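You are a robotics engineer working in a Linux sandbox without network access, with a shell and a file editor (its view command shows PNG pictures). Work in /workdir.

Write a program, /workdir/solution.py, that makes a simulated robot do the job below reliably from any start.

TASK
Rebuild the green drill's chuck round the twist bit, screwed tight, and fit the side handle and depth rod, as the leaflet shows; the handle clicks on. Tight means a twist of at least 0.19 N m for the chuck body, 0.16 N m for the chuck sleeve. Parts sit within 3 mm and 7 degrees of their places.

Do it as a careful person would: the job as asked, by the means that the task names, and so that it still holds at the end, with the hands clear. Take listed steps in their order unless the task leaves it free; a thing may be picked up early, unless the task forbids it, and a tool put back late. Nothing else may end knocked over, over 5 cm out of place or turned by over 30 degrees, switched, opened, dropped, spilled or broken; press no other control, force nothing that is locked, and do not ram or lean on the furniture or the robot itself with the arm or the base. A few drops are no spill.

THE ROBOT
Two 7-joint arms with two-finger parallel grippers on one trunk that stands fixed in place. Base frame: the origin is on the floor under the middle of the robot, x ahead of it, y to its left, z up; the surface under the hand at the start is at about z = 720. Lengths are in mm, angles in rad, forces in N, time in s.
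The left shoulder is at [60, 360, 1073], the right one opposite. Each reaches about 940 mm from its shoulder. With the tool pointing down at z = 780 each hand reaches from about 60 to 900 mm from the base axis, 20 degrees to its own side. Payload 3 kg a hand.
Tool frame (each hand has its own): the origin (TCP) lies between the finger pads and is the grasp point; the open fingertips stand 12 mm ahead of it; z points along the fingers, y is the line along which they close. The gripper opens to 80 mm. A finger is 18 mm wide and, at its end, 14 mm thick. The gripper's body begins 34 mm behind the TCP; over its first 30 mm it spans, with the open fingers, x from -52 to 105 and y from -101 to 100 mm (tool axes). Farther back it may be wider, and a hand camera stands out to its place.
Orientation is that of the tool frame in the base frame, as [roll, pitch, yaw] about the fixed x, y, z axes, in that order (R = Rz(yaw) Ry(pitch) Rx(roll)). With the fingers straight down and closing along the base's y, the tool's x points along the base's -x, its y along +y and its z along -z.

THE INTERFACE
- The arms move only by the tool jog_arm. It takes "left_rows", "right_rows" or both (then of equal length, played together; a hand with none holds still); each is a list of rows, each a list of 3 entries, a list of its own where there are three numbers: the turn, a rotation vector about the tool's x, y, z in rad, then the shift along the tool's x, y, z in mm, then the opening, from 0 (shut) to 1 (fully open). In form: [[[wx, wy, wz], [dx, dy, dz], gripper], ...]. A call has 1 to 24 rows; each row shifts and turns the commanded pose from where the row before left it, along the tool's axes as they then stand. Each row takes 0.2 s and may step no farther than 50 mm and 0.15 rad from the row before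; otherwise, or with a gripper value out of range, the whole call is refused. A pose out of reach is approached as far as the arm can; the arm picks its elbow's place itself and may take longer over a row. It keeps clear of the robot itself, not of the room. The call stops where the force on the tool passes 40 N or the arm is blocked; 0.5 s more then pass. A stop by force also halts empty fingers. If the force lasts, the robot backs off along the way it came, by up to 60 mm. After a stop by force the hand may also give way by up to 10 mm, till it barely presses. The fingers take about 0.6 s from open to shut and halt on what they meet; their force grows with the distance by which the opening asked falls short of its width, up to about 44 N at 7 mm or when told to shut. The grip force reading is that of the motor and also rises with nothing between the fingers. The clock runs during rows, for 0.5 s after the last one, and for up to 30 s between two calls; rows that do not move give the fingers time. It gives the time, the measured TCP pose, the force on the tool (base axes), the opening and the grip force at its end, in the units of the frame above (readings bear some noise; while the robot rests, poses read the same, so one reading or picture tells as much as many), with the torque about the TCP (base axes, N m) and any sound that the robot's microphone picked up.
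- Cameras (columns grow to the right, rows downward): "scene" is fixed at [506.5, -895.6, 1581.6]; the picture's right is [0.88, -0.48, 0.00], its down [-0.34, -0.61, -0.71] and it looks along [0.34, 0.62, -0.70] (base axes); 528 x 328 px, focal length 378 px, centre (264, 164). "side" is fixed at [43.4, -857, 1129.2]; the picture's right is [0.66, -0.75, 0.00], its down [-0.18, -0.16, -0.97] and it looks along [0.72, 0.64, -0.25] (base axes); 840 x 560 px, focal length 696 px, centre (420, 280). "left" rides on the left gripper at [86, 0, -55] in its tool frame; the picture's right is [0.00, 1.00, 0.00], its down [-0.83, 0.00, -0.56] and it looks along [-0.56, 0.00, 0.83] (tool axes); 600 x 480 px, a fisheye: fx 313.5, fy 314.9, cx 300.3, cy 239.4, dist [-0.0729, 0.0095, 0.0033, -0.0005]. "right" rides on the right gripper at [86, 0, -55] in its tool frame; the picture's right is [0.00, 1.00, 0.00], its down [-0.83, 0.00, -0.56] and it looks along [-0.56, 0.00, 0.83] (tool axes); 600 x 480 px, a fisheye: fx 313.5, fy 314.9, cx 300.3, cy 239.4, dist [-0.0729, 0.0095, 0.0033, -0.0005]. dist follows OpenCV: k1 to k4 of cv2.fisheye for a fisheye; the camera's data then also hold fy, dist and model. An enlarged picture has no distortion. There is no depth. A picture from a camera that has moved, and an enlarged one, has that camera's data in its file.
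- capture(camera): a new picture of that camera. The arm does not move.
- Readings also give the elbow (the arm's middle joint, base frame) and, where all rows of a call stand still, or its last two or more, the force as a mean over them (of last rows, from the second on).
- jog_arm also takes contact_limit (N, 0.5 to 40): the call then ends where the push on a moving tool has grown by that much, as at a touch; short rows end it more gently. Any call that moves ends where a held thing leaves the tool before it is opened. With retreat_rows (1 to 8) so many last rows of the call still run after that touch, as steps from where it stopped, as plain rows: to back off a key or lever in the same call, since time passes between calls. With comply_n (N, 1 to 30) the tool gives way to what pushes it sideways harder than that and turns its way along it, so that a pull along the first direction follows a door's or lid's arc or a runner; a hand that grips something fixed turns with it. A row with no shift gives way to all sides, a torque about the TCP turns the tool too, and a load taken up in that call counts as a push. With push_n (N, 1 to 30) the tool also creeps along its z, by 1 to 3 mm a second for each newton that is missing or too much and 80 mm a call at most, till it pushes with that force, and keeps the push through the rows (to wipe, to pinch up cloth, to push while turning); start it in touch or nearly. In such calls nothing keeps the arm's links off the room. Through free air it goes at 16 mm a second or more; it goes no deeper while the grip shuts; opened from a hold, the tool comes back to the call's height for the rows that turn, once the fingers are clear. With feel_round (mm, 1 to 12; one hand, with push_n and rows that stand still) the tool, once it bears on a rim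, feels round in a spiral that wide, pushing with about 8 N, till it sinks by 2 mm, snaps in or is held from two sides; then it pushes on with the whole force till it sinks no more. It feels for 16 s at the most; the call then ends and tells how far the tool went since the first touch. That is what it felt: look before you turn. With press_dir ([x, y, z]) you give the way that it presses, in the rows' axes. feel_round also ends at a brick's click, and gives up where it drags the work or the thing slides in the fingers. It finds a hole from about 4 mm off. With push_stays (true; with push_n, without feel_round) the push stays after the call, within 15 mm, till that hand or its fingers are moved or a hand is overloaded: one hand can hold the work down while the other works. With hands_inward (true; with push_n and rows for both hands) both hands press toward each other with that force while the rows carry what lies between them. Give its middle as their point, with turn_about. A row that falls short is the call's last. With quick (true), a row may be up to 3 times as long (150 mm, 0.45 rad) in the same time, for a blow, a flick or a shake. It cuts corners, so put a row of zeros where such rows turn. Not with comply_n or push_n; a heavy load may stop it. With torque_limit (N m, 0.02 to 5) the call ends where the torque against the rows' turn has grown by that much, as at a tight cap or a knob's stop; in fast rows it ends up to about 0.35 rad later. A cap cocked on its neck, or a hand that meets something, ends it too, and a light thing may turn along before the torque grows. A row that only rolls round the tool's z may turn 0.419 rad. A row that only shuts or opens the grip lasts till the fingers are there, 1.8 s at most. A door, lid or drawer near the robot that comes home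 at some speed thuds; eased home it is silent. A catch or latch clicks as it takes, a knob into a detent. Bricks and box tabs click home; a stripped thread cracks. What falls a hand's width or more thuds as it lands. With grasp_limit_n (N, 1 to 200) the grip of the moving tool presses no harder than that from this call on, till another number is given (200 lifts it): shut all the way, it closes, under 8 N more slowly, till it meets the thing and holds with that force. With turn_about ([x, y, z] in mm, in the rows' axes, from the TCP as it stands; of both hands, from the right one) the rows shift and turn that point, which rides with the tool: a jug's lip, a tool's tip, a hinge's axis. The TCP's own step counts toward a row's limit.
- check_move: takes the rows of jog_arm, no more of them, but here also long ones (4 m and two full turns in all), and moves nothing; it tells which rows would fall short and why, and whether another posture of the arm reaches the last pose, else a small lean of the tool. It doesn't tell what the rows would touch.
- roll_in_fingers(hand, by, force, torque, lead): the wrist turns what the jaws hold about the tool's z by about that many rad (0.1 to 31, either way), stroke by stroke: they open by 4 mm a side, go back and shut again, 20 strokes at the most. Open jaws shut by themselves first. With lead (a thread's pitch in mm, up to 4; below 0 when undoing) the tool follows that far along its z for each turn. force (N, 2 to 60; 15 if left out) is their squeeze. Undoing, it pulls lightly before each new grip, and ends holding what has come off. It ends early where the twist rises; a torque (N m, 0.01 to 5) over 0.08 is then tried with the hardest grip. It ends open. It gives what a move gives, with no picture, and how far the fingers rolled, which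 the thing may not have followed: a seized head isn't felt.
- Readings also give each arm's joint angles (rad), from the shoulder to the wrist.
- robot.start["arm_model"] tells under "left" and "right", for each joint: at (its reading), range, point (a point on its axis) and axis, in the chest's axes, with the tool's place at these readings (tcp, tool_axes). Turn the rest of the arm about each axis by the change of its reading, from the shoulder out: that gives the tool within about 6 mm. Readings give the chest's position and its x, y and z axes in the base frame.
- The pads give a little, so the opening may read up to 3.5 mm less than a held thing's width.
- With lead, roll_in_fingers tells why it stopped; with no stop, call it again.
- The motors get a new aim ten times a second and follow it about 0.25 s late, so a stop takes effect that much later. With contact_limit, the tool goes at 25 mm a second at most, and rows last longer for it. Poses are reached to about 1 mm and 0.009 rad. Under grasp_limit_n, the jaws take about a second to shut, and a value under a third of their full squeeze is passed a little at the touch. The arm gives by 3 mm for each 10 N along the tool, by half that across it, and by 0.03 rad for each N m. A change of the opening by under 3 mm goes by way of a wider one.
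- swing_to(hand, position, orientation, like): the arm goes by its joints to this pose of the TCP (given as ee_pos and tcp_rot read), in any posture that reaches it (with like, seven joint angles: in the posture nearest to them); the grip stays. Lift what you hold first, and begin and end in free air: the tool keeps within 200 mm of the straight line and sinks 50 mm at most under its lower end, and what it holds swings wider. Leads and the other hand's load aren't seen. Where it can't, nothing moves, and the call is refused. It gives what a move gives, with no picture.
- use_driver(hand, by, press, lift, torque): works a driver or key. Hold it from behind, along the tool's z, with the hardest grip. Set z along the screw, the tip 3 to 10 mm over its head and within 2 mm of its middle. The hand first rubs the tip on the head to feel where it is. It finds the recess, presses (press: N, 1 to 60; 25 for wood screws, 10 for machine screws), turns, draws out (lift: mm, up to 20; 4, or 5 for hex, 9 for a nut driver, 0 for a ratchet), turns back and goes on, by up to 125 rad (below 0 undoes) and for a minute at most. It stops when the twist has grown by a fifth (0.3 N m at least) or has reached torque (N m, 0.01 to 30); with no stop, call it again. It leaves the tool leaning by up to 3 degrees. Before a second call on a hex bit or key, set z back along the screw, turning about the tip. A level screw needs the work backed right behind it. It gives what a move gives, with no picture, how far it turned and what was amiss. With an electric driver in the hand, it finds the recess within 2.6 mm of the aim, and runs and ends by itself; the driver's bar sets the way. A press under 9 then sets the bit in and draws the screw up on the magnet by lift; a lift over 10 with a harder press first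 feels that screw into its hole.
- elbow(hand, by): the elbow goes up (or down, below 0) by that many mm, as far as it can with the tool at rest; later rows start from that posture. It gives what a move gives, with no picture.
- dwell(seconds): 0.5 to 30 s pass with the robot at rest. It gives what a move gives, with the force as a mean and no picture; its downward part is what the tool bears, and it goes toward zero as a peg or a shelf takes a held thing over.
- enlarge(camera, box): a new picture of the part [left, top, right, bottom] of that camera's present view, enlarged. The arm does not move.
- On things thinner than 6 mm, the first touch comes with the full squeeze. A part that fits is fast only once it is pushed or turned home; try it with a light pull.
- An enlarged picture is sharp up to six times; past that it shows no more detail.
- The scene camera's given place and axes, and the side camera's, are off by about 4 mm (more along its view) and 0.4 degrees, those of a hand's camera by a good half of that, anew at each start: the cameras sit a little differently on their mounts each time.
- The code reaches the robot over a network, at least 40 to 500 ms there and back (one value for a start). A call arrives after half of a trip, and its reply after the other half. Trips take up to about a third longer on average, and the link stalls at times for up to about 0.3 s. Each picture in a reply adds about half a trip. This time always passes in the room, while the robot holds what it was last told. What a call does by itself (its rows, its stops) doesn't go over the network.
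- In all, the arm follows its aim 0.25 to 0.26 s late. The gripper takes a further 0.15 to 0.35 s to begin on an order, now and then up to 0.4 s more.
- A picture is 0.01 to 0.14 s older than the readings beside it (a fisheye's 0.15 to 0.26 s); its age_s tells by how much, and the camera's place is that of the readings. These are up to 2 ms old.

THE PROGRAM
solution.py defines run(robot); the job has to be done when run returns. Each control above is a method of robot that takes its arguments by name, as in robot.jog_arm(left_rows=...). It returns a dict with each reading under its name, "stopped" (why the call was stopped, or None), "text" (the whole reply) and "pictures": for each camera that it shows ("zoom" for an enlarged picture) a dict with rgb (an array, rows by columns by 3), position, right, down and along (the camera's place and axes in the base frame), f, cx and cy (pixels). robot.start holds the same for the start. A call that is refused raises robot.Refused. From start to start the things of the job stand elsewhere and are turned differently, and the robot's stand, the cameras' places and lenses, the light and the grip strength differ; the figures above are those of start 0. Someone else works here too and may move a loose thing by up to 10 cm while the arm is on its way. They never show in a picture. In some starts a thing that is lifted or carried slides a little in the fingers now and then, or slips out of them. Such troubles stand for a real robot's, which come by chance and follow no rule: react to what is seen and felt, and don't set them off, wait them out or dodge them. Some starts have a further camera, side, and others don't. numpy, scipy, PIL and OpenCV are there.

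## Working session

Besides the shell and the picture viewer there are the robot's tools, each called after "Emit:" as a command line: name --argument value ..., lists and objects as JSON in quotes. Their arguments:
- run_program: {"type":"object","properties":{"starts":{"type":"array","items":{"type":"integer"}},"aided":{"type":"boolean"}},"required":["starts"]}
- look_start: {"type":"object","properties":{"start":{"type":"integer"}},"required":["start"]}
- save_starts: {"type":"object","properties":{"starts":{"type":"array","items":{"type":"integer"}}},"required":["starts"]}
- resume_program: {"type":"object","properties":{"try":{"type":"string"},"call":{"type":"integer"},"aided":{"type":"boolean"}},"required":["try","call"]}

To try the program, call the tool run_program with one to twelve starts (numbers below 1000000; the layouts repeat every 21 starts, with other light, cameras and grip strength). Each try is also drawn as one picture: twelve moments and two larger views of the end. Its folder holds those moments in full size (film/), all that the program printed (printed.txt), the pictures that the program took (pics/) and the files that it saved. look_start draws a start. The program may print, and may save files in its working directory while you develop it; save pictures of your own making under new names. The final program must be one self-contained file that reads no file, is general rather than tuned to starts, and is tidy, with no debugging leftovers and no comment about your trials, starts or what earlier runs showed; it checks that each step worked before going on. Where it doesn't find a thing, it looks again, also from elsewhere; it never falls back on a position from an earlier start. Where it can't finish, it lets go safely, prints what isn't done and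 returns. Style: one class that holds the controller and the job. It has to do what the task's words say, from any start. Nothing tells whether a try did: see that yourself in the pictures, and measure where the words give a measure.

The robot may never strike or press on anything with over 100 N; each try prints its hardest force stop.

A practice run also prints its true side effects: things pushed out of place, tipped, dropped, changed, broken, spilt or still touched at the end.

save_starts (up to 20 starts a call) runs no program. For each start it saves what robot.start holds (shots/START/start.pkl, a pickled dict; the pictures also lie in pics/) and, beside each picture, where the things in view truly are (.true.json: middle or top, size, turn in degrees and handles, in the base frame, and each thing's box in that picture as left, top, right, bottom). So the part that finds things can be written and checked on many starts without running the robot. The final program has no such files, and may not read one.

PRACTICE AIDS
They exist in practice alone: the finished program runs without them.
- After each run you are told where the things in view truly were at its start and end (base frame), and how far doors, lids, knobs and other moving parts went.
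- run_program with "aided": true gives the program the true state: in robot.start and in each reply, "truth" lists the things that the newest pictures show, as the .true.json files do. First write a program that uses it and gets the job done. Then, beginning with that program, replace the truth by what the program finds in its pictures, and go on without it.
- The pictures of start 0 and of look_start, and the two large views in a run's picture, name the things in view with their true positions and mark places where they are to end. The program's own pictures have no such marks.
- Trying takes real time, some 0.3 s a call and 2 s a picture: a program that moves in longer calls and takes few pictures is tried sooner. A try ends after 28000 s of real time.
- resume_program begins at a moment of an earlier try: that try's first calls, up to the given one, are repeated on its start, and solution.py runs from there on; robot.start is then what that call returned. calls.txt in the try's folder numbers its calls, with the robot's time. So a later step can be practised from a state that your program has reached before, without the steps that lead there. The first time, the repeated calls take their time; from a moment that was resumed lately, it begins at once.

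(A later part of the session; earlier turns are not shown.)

```bash
cd /workdir && sed -n '/^#18[6-9]/,/^#215/p' runs/023_start10/log.txt | cut -c1-260; echo; sed -n '/^#445/,/^#545/p' runs/023_start4/log.txt | grep -v "settle<" | cut -c1-230
```

```text
#186 t=415.4 press<insert  right=4 push_n=8 p=[777.6 -115.8 994.1] F=[-4.0 0.1 1.1] Mz=-0.04 w=5.4  
#187 t=416.9 grip<let_go  right=1 grasp_limit_n=200 p=[777.9 -116.2 993.7] F=[0.7 0.4 0.0] Mz=-0.01 w=15.7  
#188 t=418.6 lift<let_go  right=4 p=[778.3 -116.7 1017.6] F=[-0.8 0.0 0.9] Mz=-0.04 w=15.7  
  fit 190 sits JAW [ 778.54 -120.91  962.1 ] yaw100.8 tilt0.0 share=0.60 err[-0.3 -0.9  0.1] true yaw101.0 tilt0 z[962.0, 994.0]
  plan chuck jaw left grip 12 at [775. 131. 769.   0. -12.   0.   0.] to [652.  23. 745. -12.   0.   0. -90.] False 0.76 1.74 cpu7.5
#191 t=434.3 travel<park  right=24 p=[481.4 -377.4 1033.6] F=[1.0 0.4 0.1] Mz=0.02 w=15.7 cpu8.1 
#192 t=435.4 travel<park  right=1 p=[478.9 -379.4 1033.5] F=[0.1 0.0 -0.4] Mz=-0.01 w=15.7  
#193 t=440.3 travel<take  left=18 p=[775.4 130.9 783.7] F=[0.1 -0.7 -0.2] Mz=0.01 w=31.5  
#194 t=441.3 settle<take  left=1 p=[774.2 131.2 782.9] F=[0.7 0.2 -0.3] Mz=0.0 w=31.5  
#195 t=442.4 settle<take  left=1 p=[774.9 131.1 783.1] F=[-0.5 -0.1 0.3] Mz=-0.01 w=31.5  
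#196 t=443.9 take<fetch  left=3 cl=5 p=[775.4 131.1 768.8] F=[-0.1 -0.5 1.0] Mz=0.02 w=31.5  
#197 t=445.2 grip<take  left=1 grasp_limit_n=200 p=[774.6 131.4 769.0] F=[0.0 0.2 0.7] Mz=-0.04 w=13.3  stopped in row 1: the force on the tool passed its limit at 40 N (the readings are from after the stop); the commanded pose is now the measured one
>>> 197 Trouble: the chuck jaw does not come between the fingers.
#198 t=446.7 grip<back_off  left=1 grasp_limit_n=200 p=[774.7 131.3 768.9] F=[-0.6 -0.7 0.1] Mz=0.01 w=23.3  
#199 t=448.2 back_off  left=3 cl=15 p=[774.7 131.4 783.9] F=[-0.3 -0.2 0.7] Mz=-0.02 w=23.3  
#200 t=451.4 travel<near_views  left=4 p=[774.4 130.4 839.1] F=[0.0 0.1 -0.2] Mz=-0.02 w=80.0  
#203 t=459.5 travel<near_views  left=24 p=[777.1 132.9 883.3] F=[-0.1 -0.8 0.0] Mz=-0.02 w=80.0  
#204 t=460.9 travel<near_views  left=3 p=[776.4 133.2 839.2] F=[-0.2 0.8 1.6] Mz=0.02 w=80.0  
  fit 206 look_into JAW [774.7  130.77 743.74] yaw-93.6 tilt0.9 share=0.82 err[ 0.  -0.3 -1.3] true yaw-90.0 tilt0 z[745.0, 777.0]
>>> 206 into 0.8192771 [-0.74  0.49 -0.41]
  plan chuck jaw left grip 14 at [ 775.  132.  769.    0.    1.   -0. -184.] to [652.  22. 745.   0.   0.   0.  60.] False 0.92 2.13 cpu8.4
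#207 t=476.7 travel<take  left=17 p=[775.4 130.6 781.8] F=[0.2 0.0 0.2] Mz=0.01 w=32.3 cpu9.5 
#208 t=477.7 settle<take  left=1 p=[775.6 131.3 782.2] F=[-0.6 -1.1 0.3] Mz=0.01 w=32.3  
#209 t=479.2 take<fetch  left=3 cl=5 p=[775.4 131.2 768.1] F=[-1.0 0.2 -0.1] Mz=-0.03 w=32.3  
#210 t=480.7 grip<take  left=1 grasp_limit_n=200 p=[775.4 131.2 768.3] F=[-0.7 0.1 0.1] Mz=-0.01 w=8.8  
#211 t=482.8 fetch<fit_jaw  left=6 p=[775.2 130.5 792.3] F=[-0.6 0.5 0.1] Mz=0.03 w=8.8  
#212 t=489.4 travel<hover  left=24 p=[657.4 93.4 819.1] F=[-1.1 -0.9 -0.5] Mz=0.01 w=8.8  
#213 t=495.1 travel<hover  left=24 p=[650.8 24.4 789.6] F=[0.5 -0.2 0.3] Mz=0.01 w=8.8  
#214 t=496.7 travel<hover  left=4 p=[651.2 22.4 788.7] F=[-0.2 -0.7 0.3] Mz=0.02 w=8.8  
  fit 216 check_hold JAW [651.23  23.09 764.37] yaw150.7 tilt1.9 share=0.89 err[ 0.7  0.9 -1.6] true yaw151.0 tilt2 z[765.0, 798.0]
#217 t=501.3 set_down<fetch  left=8 cl=4 p=[652.6 21.0 750.3] F=[-0.3 -1.6 0.3] Mz=0.02 w=8.8  
#218 t=504.4 set_down<fetch  left=13 cl=2 p=[652.6 22.1 743.2] F=[0.1 -0.5 0.1] Mz=-0.01 w=8.8  stopped in row 11: CONTACT
#219 t=505.7 grip<let_go  left=1 grasp_limit_n=200 p=[651.9 21.3 743.1] F=[0.4 1.2 -0.2] Mz=-0.01 w=31.9  
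#220 t=507.4 lift<let_go  left=4 p=[652.6 21.5 775.0] F=[-0.1 0.1 -0.5] Mz=0.02 w=31.9  
  plan chuck jaw right grip 7 at [649.  25. 746.   4.   7.  -0. -30.] to [ 770. -139.  988.   -5.    6.    0.   41.] True 0.59 1.09 cpu2.7
#221 t=514.6 travel<park  left=17 p=[480.7 380.2 1034.4] F=[0.4 -0.4 -1.4] Mz=0.0 w=31.9 cpu3.0 
#222 t=516.4 park<travel swing_to hand=left p=[480.0 379.7 1033.9] F=[-0.3 0.5 1.7] Mz=-0.01 w=31.9  
#223 t=521.2 travel<take  right=18 p=[648.1 24.9 777.9] F=[-0.6 -0.5 -0.1] Mz=-0.02 w=27.6  
  fit 225 take JAW [650.78  22.71 720.  ] yaw150.2 tilt0.0 share=0.75 err[-0.4  0.2 -0. ] true yaw150.0 tilt0 z[720.0, 752.0]
#226 t=524.5 settle<take  right=1 p=[647.6 24.4 778.4] F=[-0.1 0.1 -0.2] Mz=0.01 w=27.6  
#227 t=526.8 take<fetch  right=7 cl=5 p=[647.9 25.0 746.1] F=[-0.1 -0.2 0.6] Mz=-0.02 w=27.6  
#228 t=528.3 grip<take  right=1 grasp_limit_n=200 p=[647.9 24.9 746.0] F=[-0.5 0.8 0.2] Mz=0.02 w=5.8  
#229 t=530.2 fetch<fit_jaw  right=5 p=[648.2 24.5 790.9] F=[0.1 0.4 -0.3] Mz=0.0 w=5.8  
  fit 231 check_hold JAW [652.49  21.91 764.53] yaw150.6 tilt1.7 share=0.95 err[ 0.  -0.3 -0.4] true yaw150.0 tilt0 z[765.0, 797.0]
#232 t=538.0 travel<hover  right=22 p=[768.9 -140.3 1030.2] F=[0.5 -0.1 -1.3] Mz=0.04 w=5.8  
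#233 t=539.5 settle<insert  right=3 p=[770.3 -138.2 1007.6] F=[-0.2 -0.9 0.2] Mz=-0.01 w=5.8  
#234 t=540.5 settle<insert  right=1 p=[770.5 -138.3 1007.1] F=[0.4 0.4 -0.1] Mz=0.02 w=5.8  
#235 t=541.6 settle<insert  right=1 p=[770.0 -138.8 1006.9] F=[0.7 -0.2 -0.4] Mz=0.01 w=5.8  
#236 t=544.7 insert<fit_jaw  right=10 cl=3 p=[770.1 -138.7 990.7] F=[0.8 -0.7 0.5] Mz=-0.02 w=5.8  stopped in row 10: CONTACT
#237 t=546.2 grip<let_go  right=1 grasp_limit_n=200 p=[769.3 -137.9 990.7] F=[0.1 -0.4 0.2] Mz=-0.04 w=14.4  
#238 t=547.9 lift<let_go  right=4 p=[769.3 -138.7 1015.9] F=[0.0 0.3 0.0] Mz=-0.02 w=14.4  
  fit 240 sits JAW [ 773.13 -135.66  961.41] yaw-137.4 tilt0.1 share=0.89 err[-0.1  0.  -0.6] true yaw-138.0 tilt0 z[962.0, 994.0]
  plan chuck jaw left grip 12 at [775.  81. 769.   0. -12.   0.   0.] to [652.  23. 745. -12.   0.   0. -90.] False 0.79 1.89 cpu7.0
#241 t=561.0 travel<park  right=14 p=[479.6 -379.7 1033.1] F=[-0.5 -0.5 0.1] Mz=0.01 w=14.4 cpu7.5 
#242 t=562.6 park<travel swing_to hand=right p=[480.3 -380.0 1033.6] F=[0.0 0.6 -0.2] Mz=0.02 w=14.4  
#243 t=567.3 travel<take  left=17 p=[775.3 80.5 783.3] F=[0.1 -1.5 -0.2] Mz=0.0 w=31.9  
#244 t=568.4 settle<take  left=1 p=[775.4 80.9 783.6] F=[0.1 0.0 0.3] Mz=-0.01 w=31.9  
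#245 t=569.9 take<fetch  left=3 cl=5 p=[774.3 81.2 768.9] F=[-1.8 -0.6 2.8] Mz=0.01 w=32.0  
#246 t=571.8 grip<take  left=1 grasp_limit_n=200 p=[774.4 81.3 768.9] F=[0.9 0.4 2.9] Mz=-0.01 w=9.0  
#247 t=573.9 fetch<fit_jaw  left=6 p=[774.1 82.4 791.6] F=[-0.3 1.0 0.2] Mz=-0.02 w=9.0  
#248 t=580.2 travel<hover  left=24 p=[652.3 25.8 789.4] F=[0.4 -0.5 0.4] Mz=0.01 w=9.0  
#249 t=581.6 travel<hover  left=3 p=[651.6 23.9 789.3] F=[-0.5 -0.4 -0.2] Mz=-0.03 w=9.0  
  fit 251 check_hold JAW [651.17  21.81 764.67] yaw-179.9 tilt1.8 share=0.81 err[-0.1 -0.8 -0.3] true yaw179.0 tilt2 z[765.0, 798.0]
#252 t=586.2 set_down<fetch  left=8 cl=4 p=[653.0 22.2 750.2] F=[0.9 0.4 0.9] Mz=-0.01 w=9.0  
#253 t=589.6 set_down<fetch  left=13 cl=2 p=[652.1 23.7 743.8] F=[-0.3 0.9 -0.1] Mz=0.01 w=9.0  stopped in row 12: CONTACT
#254 t=591.1 grip<let_go  left=1 grasp_limit_n=200 p=[652.1 23.7 743.8] F=[-0.4 0.5 0.5] Mz=0.0 w=31.9  
#255 t=592.7 lift<let_go  left=4 p=[652.0 22.2 775.9] F=[0.2 -0.5 0.3] Mz=0.01 w=31.9  
  plan chuck jaw right grip 7 at [647.  22. 746.   0.   8.  -0.  -0.] to [ 793. -134.  988.   -3.   -8.    0.  161.] True 0.43 0.90 cpu1.7
#256 t=599.5 travel<park  left=20 p=[481.5 382.2 1034.3] F=[-0.2 -0.6 0.1] Mz=-0.02 w=31.9 cpu1.9 
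#257 t=601.3 park<travel swing_to hand=left p=[479.8 380.5 1033.9] F=[0.2 -0.1 -0.7] Mz=0.01 w=31.9  
#258 t=606.0 travel<take  right=18 p=[647.1 22.6 777.4] F=[-1.1 -0.4 -0.6] Mz=0.0 w=27.6  
  fit 260 take JAW [651.09  23.55 719.98] yaw173.4 tilt0.0 share=0.72 err[-0.9  0.4 -0. ] true yaw179.0 tilt0 z[720.0, 752.0]
#261 t=609.7 settle<take  right=3 p=[647.0 23.5 778.8] F=[-0.1 0.1 -1.0] Mz=-0.01 w=27.6  
#262 t=612.0 take<fetch  right=7 cl=5 p=[647.3 24.5 746.6] F=[-0.7 0.0 0.1] Mz=0.01 w=27.6  
#263 t=613.5 grip<take  right=1 grasp_limit_n=200 p=[647.5 24.2 746.9] F=[-1.6 -0.6 0.7] Mz=-0.01 w=5.6  
#264 t=615.3 fetch<fit_jaw  right=5 p=[648.7 24.1 791.0] F=[-0.2 -0.4 -1.2] Mz=0.01 w=5.5  
  fit 266 check_hold JAW [652.96  23.6  761.92] yaw173.7 tilt2.8 share=1.00 err[ 0.2 -0.4 -0. ] true yaw174.0 tilt0 z[762.0, 794.0]
#267 t=624.1 travel<hover  right=24 p=[643.0 -93.4 1065.3] F=[0.6 -0.5 -0.1] Mz=0.02 w=5.5  
#268 t=629.0 travel<hover  right=20 p=[793.2 -134.3 1031.9] F=[0.0 -0.6 -0.3] Mz=-0.01 w=5.5  
#269 t=630.5 settle<insert  right=3 p=[789.7 -133.3 1011.3] F=[-0.7 0.1 0.7] Mz=-0.01 w=5.5  
#270 t=631.5 settle<insert  right=1 p=[790.6 -134.2 1011.3] F=[1.1 0.2 -0.2] Mz=0.05 w=5.5  
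#271 t=632.6 settle<insert  right=1 p=[791.3 -133.3 1010.4] F=[-0.6 0.1 0.0] Mz=0.03 w=5.5  
#272 t=633.8 settle<insert  right=1 p=[790.9 -132.6 1010.2] F=[0.0 0.3 -0.4] Mz=0.0 w=5.5  
#273 t=637.0 insert<fit_jaw  right=10 cl=3 p=[791.7 -134.0 991.4] F=[0.0 0.4 0.2] Mz=0.01 w=5.5  stopped in row 10: CONTACT
#274 t=638.3 grip<let_go  right=1 grasp_limit_n=200 p=[791.7 -134.3 991.3] F=[-0.2 -1.0 0.6] Mz=0.03 w=15.3  
#275 t=640.0 lift<let_go  right=4 p=[791.7 -134.8 1015.8] F=[0.5 -0.2 -0.6] Mz=0.01 w=15.3  
  fit 277 sits JAW [ 788.9 -132.9  967.9] yaw-22.4 tilt0.0 share=0.65 err[-0.   0.5  5.9] true yaw-19.0 tilt0 z[962.0, 994.0]
#278 t=643.4 lift<sits  right=2 p=[792.3 -134.2 1030.9] F=[0.4 0.2 0.2] Mz=0.05 w=15.3  
  fit 280 sits JAW [ 788.86 -132.99  960.96] yaw-16.3 tilt0.1 share=0.92 err[-0.1  0.3 -1. ] true yaw-19.0 tilt0 z[962.0, 994.0]
  plan twist bit left grip 0 at [824. 132. 800. -30. -18.   0. -60.] to [ 778. -129. 1037.  -11.  -33.    0.  -19.] True 0.41 0.40 cpu4.3
#281 t=655.7 travel<park  right=24 p=[543.6 -327.9 1032.5] F=[0.3 0.2 -0.5] Mz=-0.03 w=15.3 cpu4.7 
#282 t=658.5 travel<park  right=10 p=[478.6 -379.4 1033.2] F=[-0.2 0.6 0.1] Mz=0.0 w=15.3  
#283 t=660.1 park<travel swing_to hand=right p=[479.8 -379.9 1034.1] F=[0.5 -0.3 -0.5] Mz=-0.01 w=15.3  
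#284 t=666.1 travel<take  left=22 p=[823.4 130.8 815.4] F=[0.0 -1.6 -0.7] Mz=0.01 w=28.1  
#285 t=667.2 settle<take  left=1 p=[824.9 132.0 815.1] F=[-0.3 -0.3 0.3] Mz=-0.02 w=28.1  
#286 t=668.3 settle<take  left=1 p=[824.8 132.3 813.8] F=[-0.3 0.3 0.1] Mz=-0.01 w=28.1  
#287 t=669.8 take<fetch  left=3 cl=5 p=[823.7 133.2 800.3] F=[0.5 0.0 0.4] Mz=-0.02 w=28.1  
#288 t=671.2 grip<take  left=1 grasp_limit_n=200 p=[823.8 133.2 800.6] F=[0.0 0.3 0.3] Mz=0.0 w=5.3  
#289 t=674.3 fetch<fit_bit  left=11 p=[824.2 133.5 841.3] F=[-0.3 0.0 0.4] Mz=0.03 w=5.3  
#290 t=680.0 travel<hover  left=21 p=[651.1 -128.3 1084.4] F=[0.3 0.2 -0.6] Mz=-0.03 w=5.3  
#291 t=685.7 travel<side_views  right=23 p=[781.0 -401.5 1051.4] F=[-0.6 -0.3 -0.5] Mz=0.01 w=80.1  
  fit 293 side_views BODY [ 780.13 -129.9   940.55] yaw101.4 tilt0.0 share=0.62 err[ 0.1  0.1 -3.9] true yaw-139.0 tilt0 z[944.0, 977.0]
  fit 296 check_hold BIT [ 654.86 -128.91 1009.22] yaw-18.4 tilt0.2 share=0.75 err[ 0.9 -0.1 -0.3] true yaw-49.0 tilt0 z[1009.0, 1102.0]
#297 t=696.3 travel<park  right=23 p=[479.0 -382.3 1033.5] F=[-0.7 0.2 -0.4] Mz=0.02 w=80.1  
#298 t=698.7 travel<hover  left=5 p=[777.2 -129.0 1081.0] F=[0.4 -0.4 -0.7] Mz=-0.01 w=5.3  
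#299 t=699.9 settle<insert  left=1 p=[775.5 -129.1 1073.9] F=[-0.3 -0.2 0.8] Mz=0.01 w=5.3  
#300 t=701.0 settle<insert  left=1 p=[776.3 -128.5 1073.7] F=[-0.8 0.1 0.0] Mz=-0.04 w=5.3  
#301 t=702.0 settle<insert  left=1 p=[777.0 -129.0 1072.7] F=[-0.1 -0.4 0.3] Mz=0.01 w=5.3  
#302 t=703.1 settle<insert  left=1 p=[777.0 -129.0 1072.6] F=[0.6 0.2 0.1] Mz=-0.01 w=5.3  
#303 t=706.6 insert<fit_bit  left=20 cl=3 p=[777.5 -128.9 1051.2] F=[-1.1 -0.8 0.2] Mz=0.03 w=5.3  stopped in row 13: CONTACT
#304 t=708.3 press<insert  left=4 push_n=8 p=[777.8 -129.4 1041.3] F=[-0.1 0.1 -0.5] Mz=0.01 w=5.3  
#305 t=710.0 press<fit_bit  left=4 push_n=10 p=[777.6 -128.8 1036.6] F=[-0.7 0.5 8.5] Mz=0.02 w=5.3  
#306 t=711.7 grip<let_go  left=1 grasp_limit_n=200 p=[777.5 -128.7 1036.6] F=[0.0 -0.5 0.4] Mz=-0.01 w=22.2  
#307 t=713.1 lift<let_go  left=3 p=[778.2 -129.4 1050.1] F=[-0.4 -0.1 0.3] Mz=0.02 w=22.2  
  fit 309 sits BIT [ 780.34 -129.63  960.92] yaw-18.6 tilt0.0 share=0.72 err[ 0.3  0.4 -1.6] true yaw-50.0 tilt0 z[962.0, 1055.0]
  plan chuck sleeve right grip 0 at [ 677. -168.  739.  -33.  -40.    0.  140.] to [ 781. -135.  979.   51.   10.   -0.  -79.] True 1.19 0.79 cpu10.7
#310 t=732.5 travel<park  left=23 p=[480.0 380.9 1035.1] F=[0.4 0.6 -1.0] Mz=0.0 w=22.2 cpu12.0 
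#311 t=734.6 park<travel swing_to hand=left p=[480.2 379.8 1033.7] F=[-0.2 0.6 0.0] Mz=0.01 w=22.2  
#312 t=740.7 travel<take  right=24 p=[620.4 -228.8 876.5] F=[0.5 -0.1 0.1] Mz=0.01 w=63.9  
#313 t=744.8 travel<take  right=16 p=[676.4 -166.4 770.0] F=[0.3 0.2 1.1] Mz=0.02 w=63.9  
  fit 315 take SLEEVE [ 679.48 -170.43  720.13] yaw140.0 tilt0.0 share=0.82 err[ 0.5 -0.4  0.1] true yaw-172.0 tilt0 z[720.0, 756.0]
#316 t=748.1 settle<take  right=1 p=[676.0 -166.8 769.9] F=[-0.4 -0.2 0.4] Mz=0.01 w=63.9  
#317 t=749.2 settle<take  right=1 p=[676.3 -167.2 771.2] F=[0.4 0.1 0.1] Mz=0.0 w=63.9  
#318 t=751.5 take<fetch  right=7 cl=5 p=[675.8 -167.9 738.6] F=[0.6 0.8 -0.7] Mz=0.0 w=63.9  
#319 t=753.5 grip<take  right=1 grasp_limit_n=200 p=[675.7 -167.9 738.8] F=[0.5 0.9 -0.4] Mz=-0.03 w=42.0  
#320 t=755.3 fetch<set_sleeve  right=5 p=[675.8 -168.4 783.0] F=[-0.2 -0.4 -0.8] Mz=0.01 w=42.0  
  fit 322 check_hold SLEEVE [ 679.64 -171.63  764.37] yaw139.8 tilt0.5 share=0.88 err[ 0.5 -0.8 -0.6] true yaw-172.0 tilt0 z[765.0, 801.0]
#323 t=764.3 travel<hover  right=24 p=[650.8 -157.5 886.0] F=[-0.5 0.1 -1.6] Mz=0.01 w=42.0  
#324 t=770.0 travel<hover  right=24 p=[655.3 -137.0 1075.7] F=[0.0 -0.1 -0.3] Mz=0.0 w=42.0  
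#325 t=775.1 travel<hover  right=21 p=[781.1 -132.6 1083.4] F=[0.4 0.2 -1.3] Mz=0.01 w=42.0  
#326 t=776.1 settle<set_sleeve  right=1 p=[781.5 -136.4 1078.0] F=[0.8 -0.6 -1.6] Mz=0.0 w=42.0  
#327 t=777.2 settle<set_sleeve  right=1 p=[781.5 -134.8 1077.6] F=[-1.0 -0.1 -1.7] Mz=0.01 w=42.0  
#328 t=780.5 set_sleeve  right=12 cl=5 p=[779.3 -134.2 1018.7] F=[-0.7 -0.4 -1.0] Mz=0.0 w=42.0  
#329 t=781.6 settle<insert  right=1 p=[782.2 -135.4 1017.8] F=[0.6 0.2 -2.1] Mz=-0.02 w=42.0  
#330 t=782.7 settle<insert  right=1 p=[781.9 -134.7 1016.1] F=[0.2 0.8 -0.8] Mz=0.02 w=42.0  
#331 t=783.7 settle<insert  right=1 p=[781.3 -135.7 1016.7] F=[0.0 -0.2 -1.8] Mz=0.01 w=42.0  
#332 t=784.8 settle<insert  right=1 p=[781.0 -135.2 1016.3] F=[-0.1 -0.4 -0.9] Mz=0.01 w=42.0  
#333 t=789.9 insert<set_sleeve  right=21 cl=3 p=[780.8 -133.9 979.1] F=[-0.3 0.2 -3.4] Mz=-0.03 w=42.0  stopped in row 21: CONTACT
#334 t=791.3 grip<let_go  right=1 grasp_limit_n=200 p=[780.5 -133.9 979.5] F=[-0.4 0.1 -0.9] Mz=0.02 w=60.2  
#335 t=793.0 lift<let_go  right=4 p=[779.8 -134.6 1009.7] F=[0.7 0.2 0.0] Mz=0.03 w=60.2  
  fit 337 sits SLEEVE [ 780.18 -129.91  960.03] yaw-78.6 tilt0.9 share=0.80 err[0.1 0.4 0. ] true yaw-30.0 tilt0 z[960.0, 996.0]
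#338 t=810.7 travel<screw  right=24 p=[786.0 -163.6 1089.4] F=[-0.1 -0.8 -0.6] Mz=0.04 w=60.2 cpu10.0 
#339 t=816.4 travel<screw  right=24 p=[780.1 -142.0 1196.8] F=[0.1 -0.2 -0.5] Mz=0.0 w=60.2  
#340 t=822.2 travel<screw  right=24 p=[776.5 -131.7 1217.4] F=[0.8 -0.5 -0.5] Mz=0.0 w=60.2  
#341 t=824.5 travel<screw  right=7 p=[777.9 -132.1 1009.5] F=[0.6 -1.2 0.1] Mz=0.01 w=60.2  
< truncated lines 146-231 >
...9.79  955.52] yaw0.0 tilt0.4 share=0.88 err[ 0.4  0.2 -0.5] true yaw-31.0 tilt0 z[956.0, 992.0]
  plan depth rod left grip 2 at [824.  73. 840. -45. -26.   0. -60.] to [ 777. -170. 1023.    8.  -51.    0.    9.] True 0.62 0.84 cpu8.1
#429 t=1020.8 travel<park  right=24 p=[613.3 -245.8 1037.8] F=[-0.4 0.0 -0.5] Mz=0.0 w=60.4 cpu9.3 
#430 t=1026.1 travel<park  right=22 p=[479.3 -378.4 1035.3] F=[0.5 0.0 -0.7] Mz=-0.03 w=60.4  
#431 t=1031.4 park<travel swing_to hand=right p=[480.2 -379.7 1033.7] F=[0.1 0.4 0.4] Mz=-0.01 w=60.4  
#432 t=1037.5 travel<take  left=24 p=[817.8 83.1 861.7] F=[-0.7 0.3 0.8] Mz=0.01 w=28.4  
#433 t=1038.7 travel<take  left=1 p=[822.9 73.3 854.1] F=[0.9 -0.3 -1.1] Mz=0.02 w=28.4  
#434 t=1039.8 settle<take  left=1 p=[824.7 73.5 854.1] F=[0.5 -0.5 0.3] Mz=0.0 w=28.4  
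#435 t=1041.2 take<fetch  left=3 cl=5 p=[824.1 73.6 840.1] F=[0.3 0.1 0.7] Mz=-0.03 w=28.4  
#436 t=1042.9 grip<take  left=1 grasp_limit_n=200 p=[824.0 73.4 839.8] F=[0.4 0.4 1.0] Mz=0.01 w=5.4  
#437 t=1046.2 fetch<fit_rod  left=11 p=[824.4 73.0 883.4] F=[0.5 0.0 -0.6] Mz=0.01 w=5.4  
#438 t=1053.3 travel<hover  left=24 p=[658.5 -97.0 1051.3] F=[-0.5 0.4 -0.2] Mz=-0.01 w=5.4 cpu1.5 
#439 t=1056.0 travel<hover  left=9 p=[651.6 -168.5 1066.7] F=[0.4 0.1 -0.1] Mz=0.0 w=5.4  
#440 t=1061.9 travel<side_views  right=23 p=[781.4 -399.6 1051.4] F=[0.7 -0.3 0.0] Mz=0.02 w=79.9  
  fit 442 side_views SLEEVE [ 780.09 -129.9   956.24] yaw0.0 tilt0.0 share=0.75 err[0.1 0.1 0.2] true yaw-31.0 tilt0 z[956.0, 992.0]
  fit 445 check_hold ROD [ 655.16 -168.3   951.4 ] yaw8.6 tilt0.2 share=0.71 err[ 0.  -0.1 -0.1] true yaw-21.0 tilt0 z[952.0, 1077.0]
  fit 445 check_hold ROD [ 656.69 -168.02  951.51] yaw8.6 tilt1.0 share=0.69 err[ 0.6  0.  -0. ] true yaw-21.0 tilt0 z[952.0, 1077.0]
  fit 445 check_hold ROD [ 655.18 -168.3   951.87] yaw8.4 tilt0.3 share=0.75 err[ 0.  -0.1  0.4] true yaw-21.0 tilt0 z[952.0, 1077.0]
#446 t=1073.5 travel<park  right=23 p=[479.5 -380.8 1034.0] F=[0.0 0.0 -0.4] Mz=-0.04 w=79.9 cpu2.2 
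#447 t=1075.9 travel<hover  left=5 p=[776.5 -169.9 1066.9] F=[-0.2 -0.3 0.1] Mz=0.0 w=5.4  
#448 t=1077.2 settle<insert  left=2 p=[777.3 -168.7 1054.8] F=[0.4 -0.6 -0.1] Mz=-0.02 w=5.4  
#449 t=1078.3 settle<insert  left=1 p=[775.8 -170.1 1054.9] F=[0.9 -0.6 0.2] Mz=-0.03 w=5.4  
#450 t=1079.4 settle<insert  left=1 p=[775.0 -171.0 1055.9] F=[-0.2 -0.3 -0.4] Mz=0.01 w=5.4  
#451 t=1080.5 settle<insert  left=1 p=[775.5 -170.1 1055.5] F=[-0.3 -0.1 -0.1] Mz=0.0 w=5.4  
#452 t=1085.1 insert<fit_rod  left=19 cl=3 p=[776.3 -170.8 1021.2] F=[-0.3 -0.1 2.0] Mz=0.0 w=5.4  
#453 t=1086.8 press<fit_rod  left=4 push_n=10 p=[776.1 -170.7 1021.2] F=[-0.1 0.1 10.7] Mz=0.01 w=5.4  
#454 t=1089.1 grip<let_go  left=1 grasp_limit_n=200 p=[776.0 -170.6 1021.1] F=[1.0 0.7 0.4] Mz=-0.01 w=22.2  
#455 t=1090.6 lift<let_go  left=3 p=[777.0 -169.6 1035.7] F=[-0.4 0.4 -0.2] Mz=-0.03 w=22.2  
  fit 458 sits ROD [ 779.64 -170.07  905.66] yaw8.9 tilt0.4 share=0.92 err[ 1.   0.1 -0.8] true yaw-22.0 tilt0 z[906.0, 1031.0]
#459 t=1099.5 travel<park  left=24 p=[478.6 378.3 1032.5] F=[0.1 -0.1 -0.5] Mz=-0.02 w=22.2  
#460 t=1104.5 park<finish swing_to hand=left p=[479.8 380.5 1033.4] F=[0.3 -1.0 -0.3] Mz=0.03 w=22.2  
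>>> 460 The chuck is rebuilt and tight; the side handle and the depth rod are on.
END t 1104.5 cpu 163.90599091

#445 t=958.9 travel<hover  left=24 p=[654.3 -54.9 1023.4] F=[-0.3 -0.7 -0.4] Mz=0.04 w=0.0  heard: thud | stopped in row 23: the held thing left the tool; the commanded pose is now the measured one
>>> 445 Trouble: the depth rod slipped out of the fingers.
#446 t=960.1 grip<back_off  left=1 grasp_limit_n=200 p=[654.2 -54.2 1023.2] F=[-1.3 0.3 0.0] Mz=0.04 w=9.8  
#447 t=964.2 travel<park  left=16 p=[479.5 381.0 1032.5] F=[0.1 -0.5 0.2] Mz=-0.03 w=9.8  
#448 t=966.2 park<travel swing_to hand=left p=[480.1 380.1 1033.5] F=[-0.1 0.4 0.5] Mz=0.0 w=9.8  
#449 t=969.6 travel<look_over  right=13 p=[552.9 -53.9 933.4] F=[0.1 -0.5 0.4] Mz=0.0 w=0.3  
#452 t=975.2 travel<near_views  right=7 p=[644.7 -57.2 798.1] F=[0.1 -0.2 -0.1] Mz=0.01 w=79.3 cpu2.3 
#455 t=980.0 travel<near_views  right=13 p=[645.7 -57.6 798.6] F=[0.2 -0.2 -0.8] Mz=-0.01 w=79.3  
  fit 457 <genexpr> ROD [620.14 -14.45 725.9 ] yaw122.2 tilt86.9 share=0.63 err[ 0.4 -0.2  3.3] true yaw-147.0 tilt93 z[714.0, 739.0]
  plan depth rod left grip 9 at [653. -67. 733.   0.   0.   0. -40.] to [596.  92. 733.   0.   0.   0. -12.] False 1.32 1.09 cpu12.5
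#458 t=999.0 travel<park  right=18 p=[479.4 -379.7 1033.3] F=[0.2 -0.2 -0.1] Mz=-0.01 w=79.3 cpu13.6 
#459 t=1003.7 travel<take  left=19 p=[652.1 -69.0 764.8] F=[-0.2 0.0 0.1] Mz=0.01 w=27.7  
  fit 462 take ROD [621.83 -13.78 725.89] yaw119.4 tilt86.9 share=0.65 err[-0.5 -1.1  3.3] true yaw-147.0 tilt93 z[714.0, 739.0]
#465 t=1009.3 take<fetch  left=6 cl=5 p=[651.6 -68.1 738.3] F=[-1.4 0.8 -1.1] Mz=0.0 w=27.7  
#466 t=1012.0 take<fetch  left=10 cl=2 p=[653.6 -68.1 732.5] F=[0.3 -0.3 0.2] Mz=-0.01 w=27.7  stopped in row 10: CONTACT
#467 t=1013.3 grip<take  left=1 grasp_limit_n=200 p=[653.5 -68.2 732.6] F=[-0.2 0.5 0.4] Mz=-0.02 w=5.0  
#468 t=1014.9 fetch<fit_rod  left=5 p=[654.2 -68.1 777.1] F=[-1.2 0.6 -0.4] Mz=0.0 w=4.9  
#469 t=1017.2 travel<hover  left=7 p=[595.6 91.1 777.7] F=[0.3 0.3 -1.0] Mz=0.02 w=5.0  
#470 t=1019.5 set_down<fetch  left=8 cl=4 p=[598.8 91.7 738.2] F=[0.1 0.2 -0.6] Mz=0.03 w=5.0  
#471 t=1022.0 set_down<fetch  left=13 cl=2 p=[597.6 91.5 732.7] F=[-0.8 -1.0 0.0] Mz=0.01 w=5.0  stopped in row 10: CONTACT
#472 t=1023.1 grip<let_go  left=1 grasp_limit_n=200 p=[597.6 91.4 732.7] F=[-0.2 0.9 0.0] Mz=0.01 w=27.9  
#473 t=1024.5 lift<let_go  left=4 p=[598.1 90.4 766.0] F=[0.1 0.0 -0.3] Mz=0.0 w=27.9  
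>>> 473 Trouble: the depth rod had to be moved into the open.
#474 t=1025.7 grip<back_off  left=1 grasp_limit_n=200 p=[597.9 90.3 765.8] F=[0.1 -0.3 -0.2] Mz=-0.04 w=38.2  
#475 t=1028.3 travel<look_over  left=8 p=[499.4 93.8 932.2] F=[-0.5 -0.5 -0.6] Mz=0.0 w=0.1  
#478 t=1033.0 travel<near_views  left=6 p=[577.8 95.1 798.1] F=[0.0 0.2 0.4] Mz=-0.03 w=79.7 cpu1.6 
#481 t=1039.0 travel<near_views  left=18 p=[576.4 93.9 797.8] F=[0.2 -0.3 0.4] Mz=0.0 w=79.7  
  fit 484 <genexpr> ROD [532.97 102.44 725.85] yaw171.9 tilt86.9 share=0.56 err[-1.2  1.6  3.3] true yaw-102.0 tilt93 z[714.0, 738.0]
  fit 484 <genexpr> ROD [535.03 104.73 729.87] yaw-16.1 tilt93.2 share=0.85 err[ 0.  -0.5  0.4] true yaw-102.0 tilt93 z[714.0, 738.0]
  fit 484 <genexpr> ROD [537.09 115.33 732.34] yaw3.0 tilt94.5 share=0.47 err[0.5 4.6 1.4] true yaw-102.0 tilt93 z[714.0, 738.0]
  fit 484 <genexpr> ROD [519.45 103.87 737.94] yaw-1.8 tilt98.5 share=0.40 err[-15.7   1.3   2.7] true yaw-102.0 tilt93 z[714.0, 738.0]
  fit 484 <genexpr> ROD [650.69  84.76 731.06] yaw-179.9 tilt92.3 share=0.54 err[-7.   2.2  2.6] true yaw-102.0 tilt93 z[714.0, 738.0]
#485 t=1049.1 travel<near_views  left=18 p=[633.8 83.8 798.2] F=[1.2 -0.1 0.4] Mz=-0.01 w=79.7 cpu4.4 
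#488 t=1055.0 travel<near_views  left=18 p=[632.8 82.2 798.8] F=[-0.2 0.2 0.0] Mz=-0.02 w=79.7  
  fit 491 <genexpr> ROD [684.42  74.94 725.83] yaw-12.4 tilt86.9 share=0.43 err[27.5 -3.7  3.3] true yaw-102.0 tilt93 z[714.0, 738.0]
  fit 491 <genexpr> ROD [698.21  82.17 737.12] yaw172.1 tilt96.6 share=0.40 err[40.5 -3.1  3.9] true yaw-102.0 tilt93 z[714.0, 738.0]
  fit 491 <genexpr> ROD [686.21  75.81 731.75] yaw147.0 tilt92.1 share=0.40 err[29.1 -3.3  3.4] true yaw-102.0 tilt93 z[714.0, 738.0]
  fit 491 <genexpr> ROD [699.45  86.18 738.12] yaw-176.7 tilt97.7 share=0.32 err[41.6 -3.2  3.8] true yaw-102.0 tilt93 z[714.0, 738.0]
  fit 491 <genexpr> ROD [685.5   70.32 736.18] yaw158.7 tilt97.3 share=0.35 err[29.5 -6.3  2.2] true yaw-102.0 tilt93 z[714.0, 738.0]
#492 t=1064.6 travel<park  left=18 p=[479.2 379.8 1032.9] F=[0.5 -1.1 0.6] Mz=0.0 w=79.7 cpu3.9 
#493 t=1066.7 travel<look_over  right=4 p=[540.3 -329.5 1064.2] F=[-0.7 0.4 0.2] Mz=-0.02 w=0.0  
#496 t=1072.8 travel<park  right=4 p=[479.0 -379.9 1034.1] F=[-0.1 0.1 0.3] Mz=0.02 w=0.0 cpu3.4 
#497 t=1076.5 travel<near_views  left=14 p=[602.7 87.0 797.9] F=[0.1 0.9 0.3] Mz=0.05 w=79.7  
#500 t=1082.3 travel<near_views  left=18 p=[603.4 86.4 798.0] F=[-1.2 -0.9 0.3] Mz=0.02 w=79.7  
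  fit 503 <genexpr> ROD [534.39 102.07 725.96] yaw171.8 tilt86.9 share=0.64 err[0.2 1.2 3.4] true yaw-102.0 tilt93 z[714.0, 738.0]
  plan depth rod right grip 5 at [639.  87. 733.   0.   0.   0.  -8.] to [ 781. -120. 1012.   76.  -42.    0.   61.] True 1.06 1.24 cpu3.1
#504 t=1092.4 travel<park  left=18 p=[480.3 379.9 1032.1] F=[-0.8 -0.3 -0.8] Mz=-0.01 w=79.7 cpu4.4 
#505 t=1094.1 park<travel swing_to hand=left p=[480.1 379.6 1033.7] F=[0.9 0.5 0.0] Mz=0.0 w=79.7  
#506 t=1099.0 travel<take  right=19 p=[641.2 85.6 763.6] F=[-0.3 -0.3 -0.5] Mz=-0.01 w=27.9  
  fit 509 take ROD [535.11 104.55 725.9 ] yaw168.7 tilt86.9 share=0.49 err[0.3 0.3 3.3] true yaw-102.0 tilt93 z[714.0, 738.0]
>>> 509 Trouble: the depth rod is not where it was.
#510 t=1102.5 grip<back_off  right=1 grasp_limit_n=200 p=[640.9 85.5 763.3] F=[1.1 -0.7 0.1] Mz=-0.03 w=38.0  
#511 t=1107.3 travel<park  right=19 p=[479.4 -380.2 1035.6] F=[-0.3 0.6 0.8] Mz=-0.02 w=38.0  
#512 t=1110.4 travel<look_over  left=11 p=[500.6 93.5 934.1] F=[-0.1 0.0 1.0] Mz=0.04 w=0.0  
#515 t=1115.0 travel<near_views  left=6 p=[576.1 94.3 797.2] F=[0.1 0.2 0.0] Mz=-0.01 w=80.1  
#518 t=1120.7 travel<near_views  left=18 p=[576.6 95.3 796.5] F=[0.8 -0.2 -0.1] Mz=0.01 w=80.1  
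  fit 521 <genexpr> ROD [532.81 102.31 725.77] yaw172.0 tilt86.9 share=0.55 err[-1.4  1.6  3.2] true yaw-102.0 tilt93 z[714.0, 738.0]
  fit 521 <genexpr> ROD [534.85 104.7  729.84] yaw-20.2 tilt93.1 share=0.85 err[-0.2 -0.5  0.4] true yaw-102.0 tilt93 z[714.0, 738.0]
  fit 521 <genexpr> ROD [534.95 107.9  734.57] yaw-44.4 tilt95.6 share=0.71 err[-0.6  1.   2.5] true yaw-102.0 tilt93 z[714.0, 738.0]
  fit 521 <genexpr> ROD [650.16  85.45 731.84] yaw161.2 tilt94.0 share=0.55 err[-7.7  1.5  1.5] true yaw-102.0 tilt93 z[714.0, 738.0]
  fit 521 <genexpr> ROD [520.54 103.67 737.48] yaw-4.4 tilt97.8 share=0.44 err[-14.5   1.    3. ] true yaw-102.0 tilt93 z[714.0, 738.0]
#522 t=1130.2 travel<near_views  left=18 p=[633.6 82.5 798.1] F=[0.4 0.3 -0.5] Mz=0.0 w=80.1 cpu3.9 
#525 t=1136.0 travel<near_views  left=18 p=[632.0 83.5 798.0] F=[-0.3 0.2 -0.8] Mz=0.0 w=80.1  
  fit 528 <genexpr> ROD [700.49  72.25 725.7 ] yaw-12.4 tilt86.9 share=0.45 err[43.5 -6.4  3.1] true yaw-102.0 tilt93 z[714.0, 738.0]
  fit 528 <genexpr> ROD [699.01  78.42 730.55] yaw-170.5 tilt93.1 share=0.43 err[41.2 -4.6  1.2] true yaw-102.0 tilt93 z[714.0, 738.0]
  fit 528 <genexpr> ROD [687.18  75.44 730.89] yaw-171.2 tilt91.5 share=0.41 err[30.1 -3.4  3.2] true yaw-102.0 tilt93 z[714.0, 738.0]
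  fit 528 <genexpr> ROD [698.65  87.01 741.83] yaw-175.7 tilt99.3 share=0.30 err[41.  -2.8  5.7] true yaw-102.0 tilt93 z[714.0, 738.0]
  fit 528 <genexpr> ROD [684.58  70.63 735.88] yaw163.5 tilt97.0 share=0.36 err[28.5 -5.9  2.2] true yaw-102.0 tilt93 z[714.0, 738.0]
#529 t=1145.2 travel<park  left=18 p=[479.9 379.4 1032.4] F=[-0.4 0.0 1.1] Mz=0.0 w=80.1 cpu3.5 
#530 t=1146.7 park<travel swing_to hand=left p=[479.9 379.9 1033.5] F=[0.6 -0.1 0.6] Mz=-0.03 w=80.1  
#531 t=1148.3 travel<look_over  right=4 p=[540.5 -329.9 1063.5] F=[-0.1 0.0 0.0] Mz=0.01 w=0.1  
#534 t=1152.8 travel<park  right=4 p=[478.9 -379.4 1033.8] F=[0.4 -0.5 0.2] Mz=0.02 w=0.1 cpu1.8 
#535 t=1156.6 travel<near_views  left=14 p=[601.5 85.3 798.6] F=[-0.1 -0.2 -0.1] Mz=0.0 w=80.1  
#538 t=1162.3 travel<near_views  left=18 p=[599.8 85.9 797.1] F=[0.0 -0.7 0.3] Mz=0.02 w=80.1  
  fit 541 <genexpr> ROD [534.23 102.49 725.87] yaw171.7 tilt86.9 share=0.65 err[-0.   1.5  3.3] true yaw-102.0 tilt93 z[714.0, 738.0]
  plan depth rod right grip 5 at [639.  87. 733.   0.   0.   0.  -8.] to [ 781. -120. 1012.   76.  -42.    0.   61.] True 1.15 1.26 cpu2.9
#542 t=1171.9 travel<park  left=18 p=[482.8 382.6 1034.1] F=[-0.1 0.1 -0.7] Mz=0.02 w=80.1 cpu3.9 
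#543 t=1173.3 park<travel swing_to hand=left p=[479.7 380.1 1033.3] F=[0.8 0.1 0.7] Mz=0.01 w=80.1  
#544 t=1178.1 travel<take  right=19 p=[640.5 86.7 765.6] F=[-0.4 -0.4 0.0] Mz=-0.06 w=27.9  
  fit 547 take ROD [534.91 103.26 725.86] yaw168.1 tilt86.9 share=0.69 err[-0.  -1.6  3.3] true yaw-102.0 tilt93 z[714.0, 738.0]
#549 t=1183.1 take<fetch  right=6 cl=5 p=[639.2 81.2 736.8] F=[0.1 -0.4 0.0] Mz=0.02 w=27.9  
#550 t=1185.6 take<fetch  right=8 cl=2 p=[638.7 82.6 732.3] F=[1.1 -0.4 1.0] Mz=-0.03 w=27.9  stopped in row 8: CONTACT
#551 t=1186.8 grip<take  right=1 grasp_limit_n=200 p=[638.7 82.6 732.4] F=[0.2 -0.5 -0.9] Mz=-0.02 w=4.8  
#552 t=1188.5 fetch<fit_rod  right=5 p=[639.3 80.6 777.2] F=[-0.6 0.1 -1.2] Mz=-0.02 w=4.8  
#553 t=1194.4 travel<hover  right=24 p=[651.7 -95.1 1021.7] F=[-0.3 1.3 -0.2] Mz=0.01 w=4.8  
#554 t=1196.4 travel<hover  right=7 p=[653.2 -121.5 1057.1] F=[-0.5 -0.1 -0.2] Mz=-0.02 w=4.8  
#555 t=1202.1 travel<side_views  left=23 p=[779.5 191.7 1052.7] F=[0.2 0.1 0.1] Mz=-0.01 w=80.1  
  fit 557 side_views SLEEVE [779.82 -79.55 955.38] yaw0.1 tilt0.0 share=0.82 err[-0.2  0.4  0.4] true yaw22.0 tilt0 z[955.0, 991.0]
  fit 560 check_hold ROD [ 655.17 -119.47  950.91] yaw-118.4 tilt0.7 share=0.61 err[-1.4 -2.   0.4] true yaw-38.0 tilt6 z[950.0, 1076.0]
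  fit 560 check_hold ROD [ 655.18 -119.46  950.91] yaw-118.5 tilt0.2 share=0.69 err[-1.1 -1.4  0.4] true yaw-38.0 tilt6 z[950.0, 1076.0]
  fit 560 check_hold ROD [ 655.18 -119.46  950.91] yaw-118.5 tilt0.2 share=0.69 err[-1.1 -1.4  0.4] true yaw-38.0 tilt6 z[950.0, 1076.0]
#561 t=1211.6 travel<park  left=23 p=[480.2 381.7 1033.6] F=[-0.1 0.4 -0.3] Mz=0.01 w=80.1 cpu2.2 
#562 t=1213.9 travel<hover  right=6 p=[778.1 -121.6 1058.7] F=[0.0 0.2 -0.3] Mz=0.0 w=4.8  
#567 t=1218.6 insert<fit_rod  right=19 cl=3 p=[779.4 -121.1 1043.7] F=[0.7 0.3 0.5] Mz=0.04 w=4.8  stopped in row 3: CONTACT
#568 t=1220.0 press<insert  right=4 push_n=8 p=[778.6 -121.1 1043.9] F=[0.3 0.8 5.8] Mz=0.0 w=4.8  
#569 t=1238.7 press<insert  right=4 push_n=8 feel_round=3 p=[778.8 -123.0 1013.1] F=[-0.1 -0.5 1.6] Mz=0.0 w=4.8  the right tool went since the first touch: [0.2 -2.0 -30.6] | stopped in row 4: it sank and bears again or is held f
#570 t=1240.0 press<fit_rod  right=4 push_n=10 p=[778.5 -123.3 1012.9] F=[-0.7 -0.1 9.8] Mz=0.0 w=4.8  
#571 t=1241.5 grip<let_go  right=1 grasp_limit_n=200 p=[778.4 -123.2 1013.0] F=[0.4 0.0 0.2] Mz=0.02 w=21.8  
#572 t=1242.7 lift<let_go  right=3 p=[779.3 -123.2 1028.3] F=[0.5 -0.6 -0.2] Mz=-0.01 w=21.8  
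  fit 575 sits ROD [ 781.21 -119.41  906.51] yaw-118.6 tilt0.6 share=0.89 err[0.6 1.1 0. ] true yaw-35.0 tilt0 z[906.0, 1031.0]
#576 t=1250.8 travel<park  right=24 p=[532.1 -340.7 1032.8] F=[-0.6 -0.2 0.0] Mz=0.03 w=21.8  
#577 t=1253.1 travel<park  right=8 p=[480.3 -380.1 1034.2] F=[0.0 -0.1 0.5] Mz=0.0 w=21.8  
#578 t=1258.5 park<finish swing_to hand=right p=[480.3 -380.3 1033.8] F=[-0.5 0.4 0.5] Mz=-0.02 w=21.8  
>>> 578 The chuck is rebuilt and tight; the side handle and the depth rod are on.
END t 1258.5 cpu 223.743906645
```

```bash
cd /workdir && cat i5.py; cat e3.py; cat p3.py | head -60
```

```text
# near-view identification test
from p1 import *
import main
C=pickle.load(open('tmp/cases19.pkl','rb'))
PN={'JAW':'chuck jaw','BIT':'twist bit','HANDLE':'side handle','BODY':'chuck body','SLEEVE':'chuck sleeve','ROD':'depth rod'}
def get(i):
    c=C[i]; V=views(c['run']); vs=[view(c['run'],n,V)[0] for n in c['ns']]
    j=setup(int(c['run'].split('start')[1])%21); part=[p for p in j.parts if p.name==PN[c['form']]][0]
    return c,vs,j,part
if __name__=='__main__':
  fit0=main.fit; sh=[]
  def fit1(*a,**k):
      r=fit0(*a,**k); sh.append(round(r[1],2)); return r
  main.fit=fit1
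  for i in (map(int,sys.argv[1:]) if sys.argv[1:] else range(len(C))):
    c,vs,j,part=get(i); t=c['t']; place=c['aim'].copy(); place[2]=np.nan_to_num(j.ground(place))
    true=t and np.linalg.norm(place[:2]-t['centre'][:2])<20+.15*part.form.size
    if not sys.argv[1:] and not true and i%3 and c['form']!='BIT': continue
    yaw=0
    if part.form.size>60:
        L=[l for l in open(f"runs/{c['run']}/log.txt") if l.startswith(f"  fit {c['ns'][-1]} inspect")]; l=max(L,key=lambda l:float(l.split('share=')[1][:4]))
        yaw=float(l.split('yaw')[1].split()[0])+4+(90 if c['form']=='BIT' else 0)
        if true: place[:2]=np.array(t['centre'][:2])+(5,-7); yaw=t['yaw']+5+(90 if c['form']=='BIT' else 0)
    G=yawed(part.form,shifted(part.rests[0],place),[yaw])[0]
    t0=time.process_time(); sh.clear(); P=recognise(vs,part,G,False)
    if P is None and part.form.size>60: P=recognise(vs,part,G,True)
    print(i,c['run'][4:],c['form'],'TRUE' if true else 'none',*sh,P is not None and (apply(P,part.form.middle).round(1),'yaw%.0f'%np.degrees(yaw_of(P)),P[:3,2]),true and (t['centre'],t['yaw'],t['tilt']),f'{time.process_time()-t0:.1f}s',flush=True)
    if sys.argv[1:] and P is not None: cv2.imwrite(f'tmp/o{i}.png',np.hstack([cv2.resize(overlay(v,part.form,P),(480,480)) for v in vs]))
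# dev: drag test
from dev import *
import dev
class Dr(Job):
    def locate(s,part):
        s.call('capture',camera='scene'); nm=part.name.split()[1]
        dev.log('TRUTH',part.name,[(t['centre'],t['yaw'],t['tilt']) for t in getattr(s.robot,'last_truth',[]) if nm in t['name']])
        super().locate(part)
    def lift(s,hand,by):
        s.call('capture',camera=hand); super().lift(hand,by)
    def run(s):
        if s.attempt(s.survey): return
        if s.sleeve.pose[0,3]>860:
            s.attempt(s.rake_sleeve,s.rod)
            def step(p):
                s.fetch(p,upright(s.drill[:3,3]+20*UP),0,104)
            s.attempt(step,s.sleeve)
        else: s.attempt(s.fit_handle,s.handle)
# offline planner test with dropped parts
from p1 import *
rng=np.random.default_rng(int(sys.argv[1]))
for n in map(int,sys.argv[2:]):
    j=setup(n); D=j.drill; B=upright(D[:3,3]+3.85*UP,n*17*DEG)
    goals=[(D@pose((0,0,-22)),52),(raised(B,6),22),*[(B@upright(yaw=k*120*DEG)@pose((SLOT,0,18)),42) for k in range(3)],(raised(B,18),46),(raised(B,16),104),(D@pose((LUG,0,-22+RING_TOP-30)),45)]
    for part,(g,r) in zip(j.parts,goals):
        for _ in range(50):
            k=rng.integers(min(1,len(part.rests)-1),len(part.rests)); yaw=rng.uniform(-180,180); at=np.r_[rng.normal(655,35),D[1,3]+rng.uniform(-100,250),0]
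            P=shifted(yawed(part.form,part.rests[k],[yaw])[0],at)
            if cKDTree(j.obstacles(part)[:,:2]).query(apply(P,part.skin)[:,:2])[0].min()>2: break
        part.pose,part.depth=P,0; t0=time.time()
        try: txt=sim(j,part,g,r)
        except RuntimeError as e: txt='FAIL '+str(e); j.held=None; [j.play(h,[HOME[h]]) for h in SIDE]
        print(n,part.name,'rest',k,at[:2].round(),'yaw%.0f'%yaw,f'{time.time()-t0:.0f}s',txt,flush=True)
        part.pose=B if part is j.body else g
```

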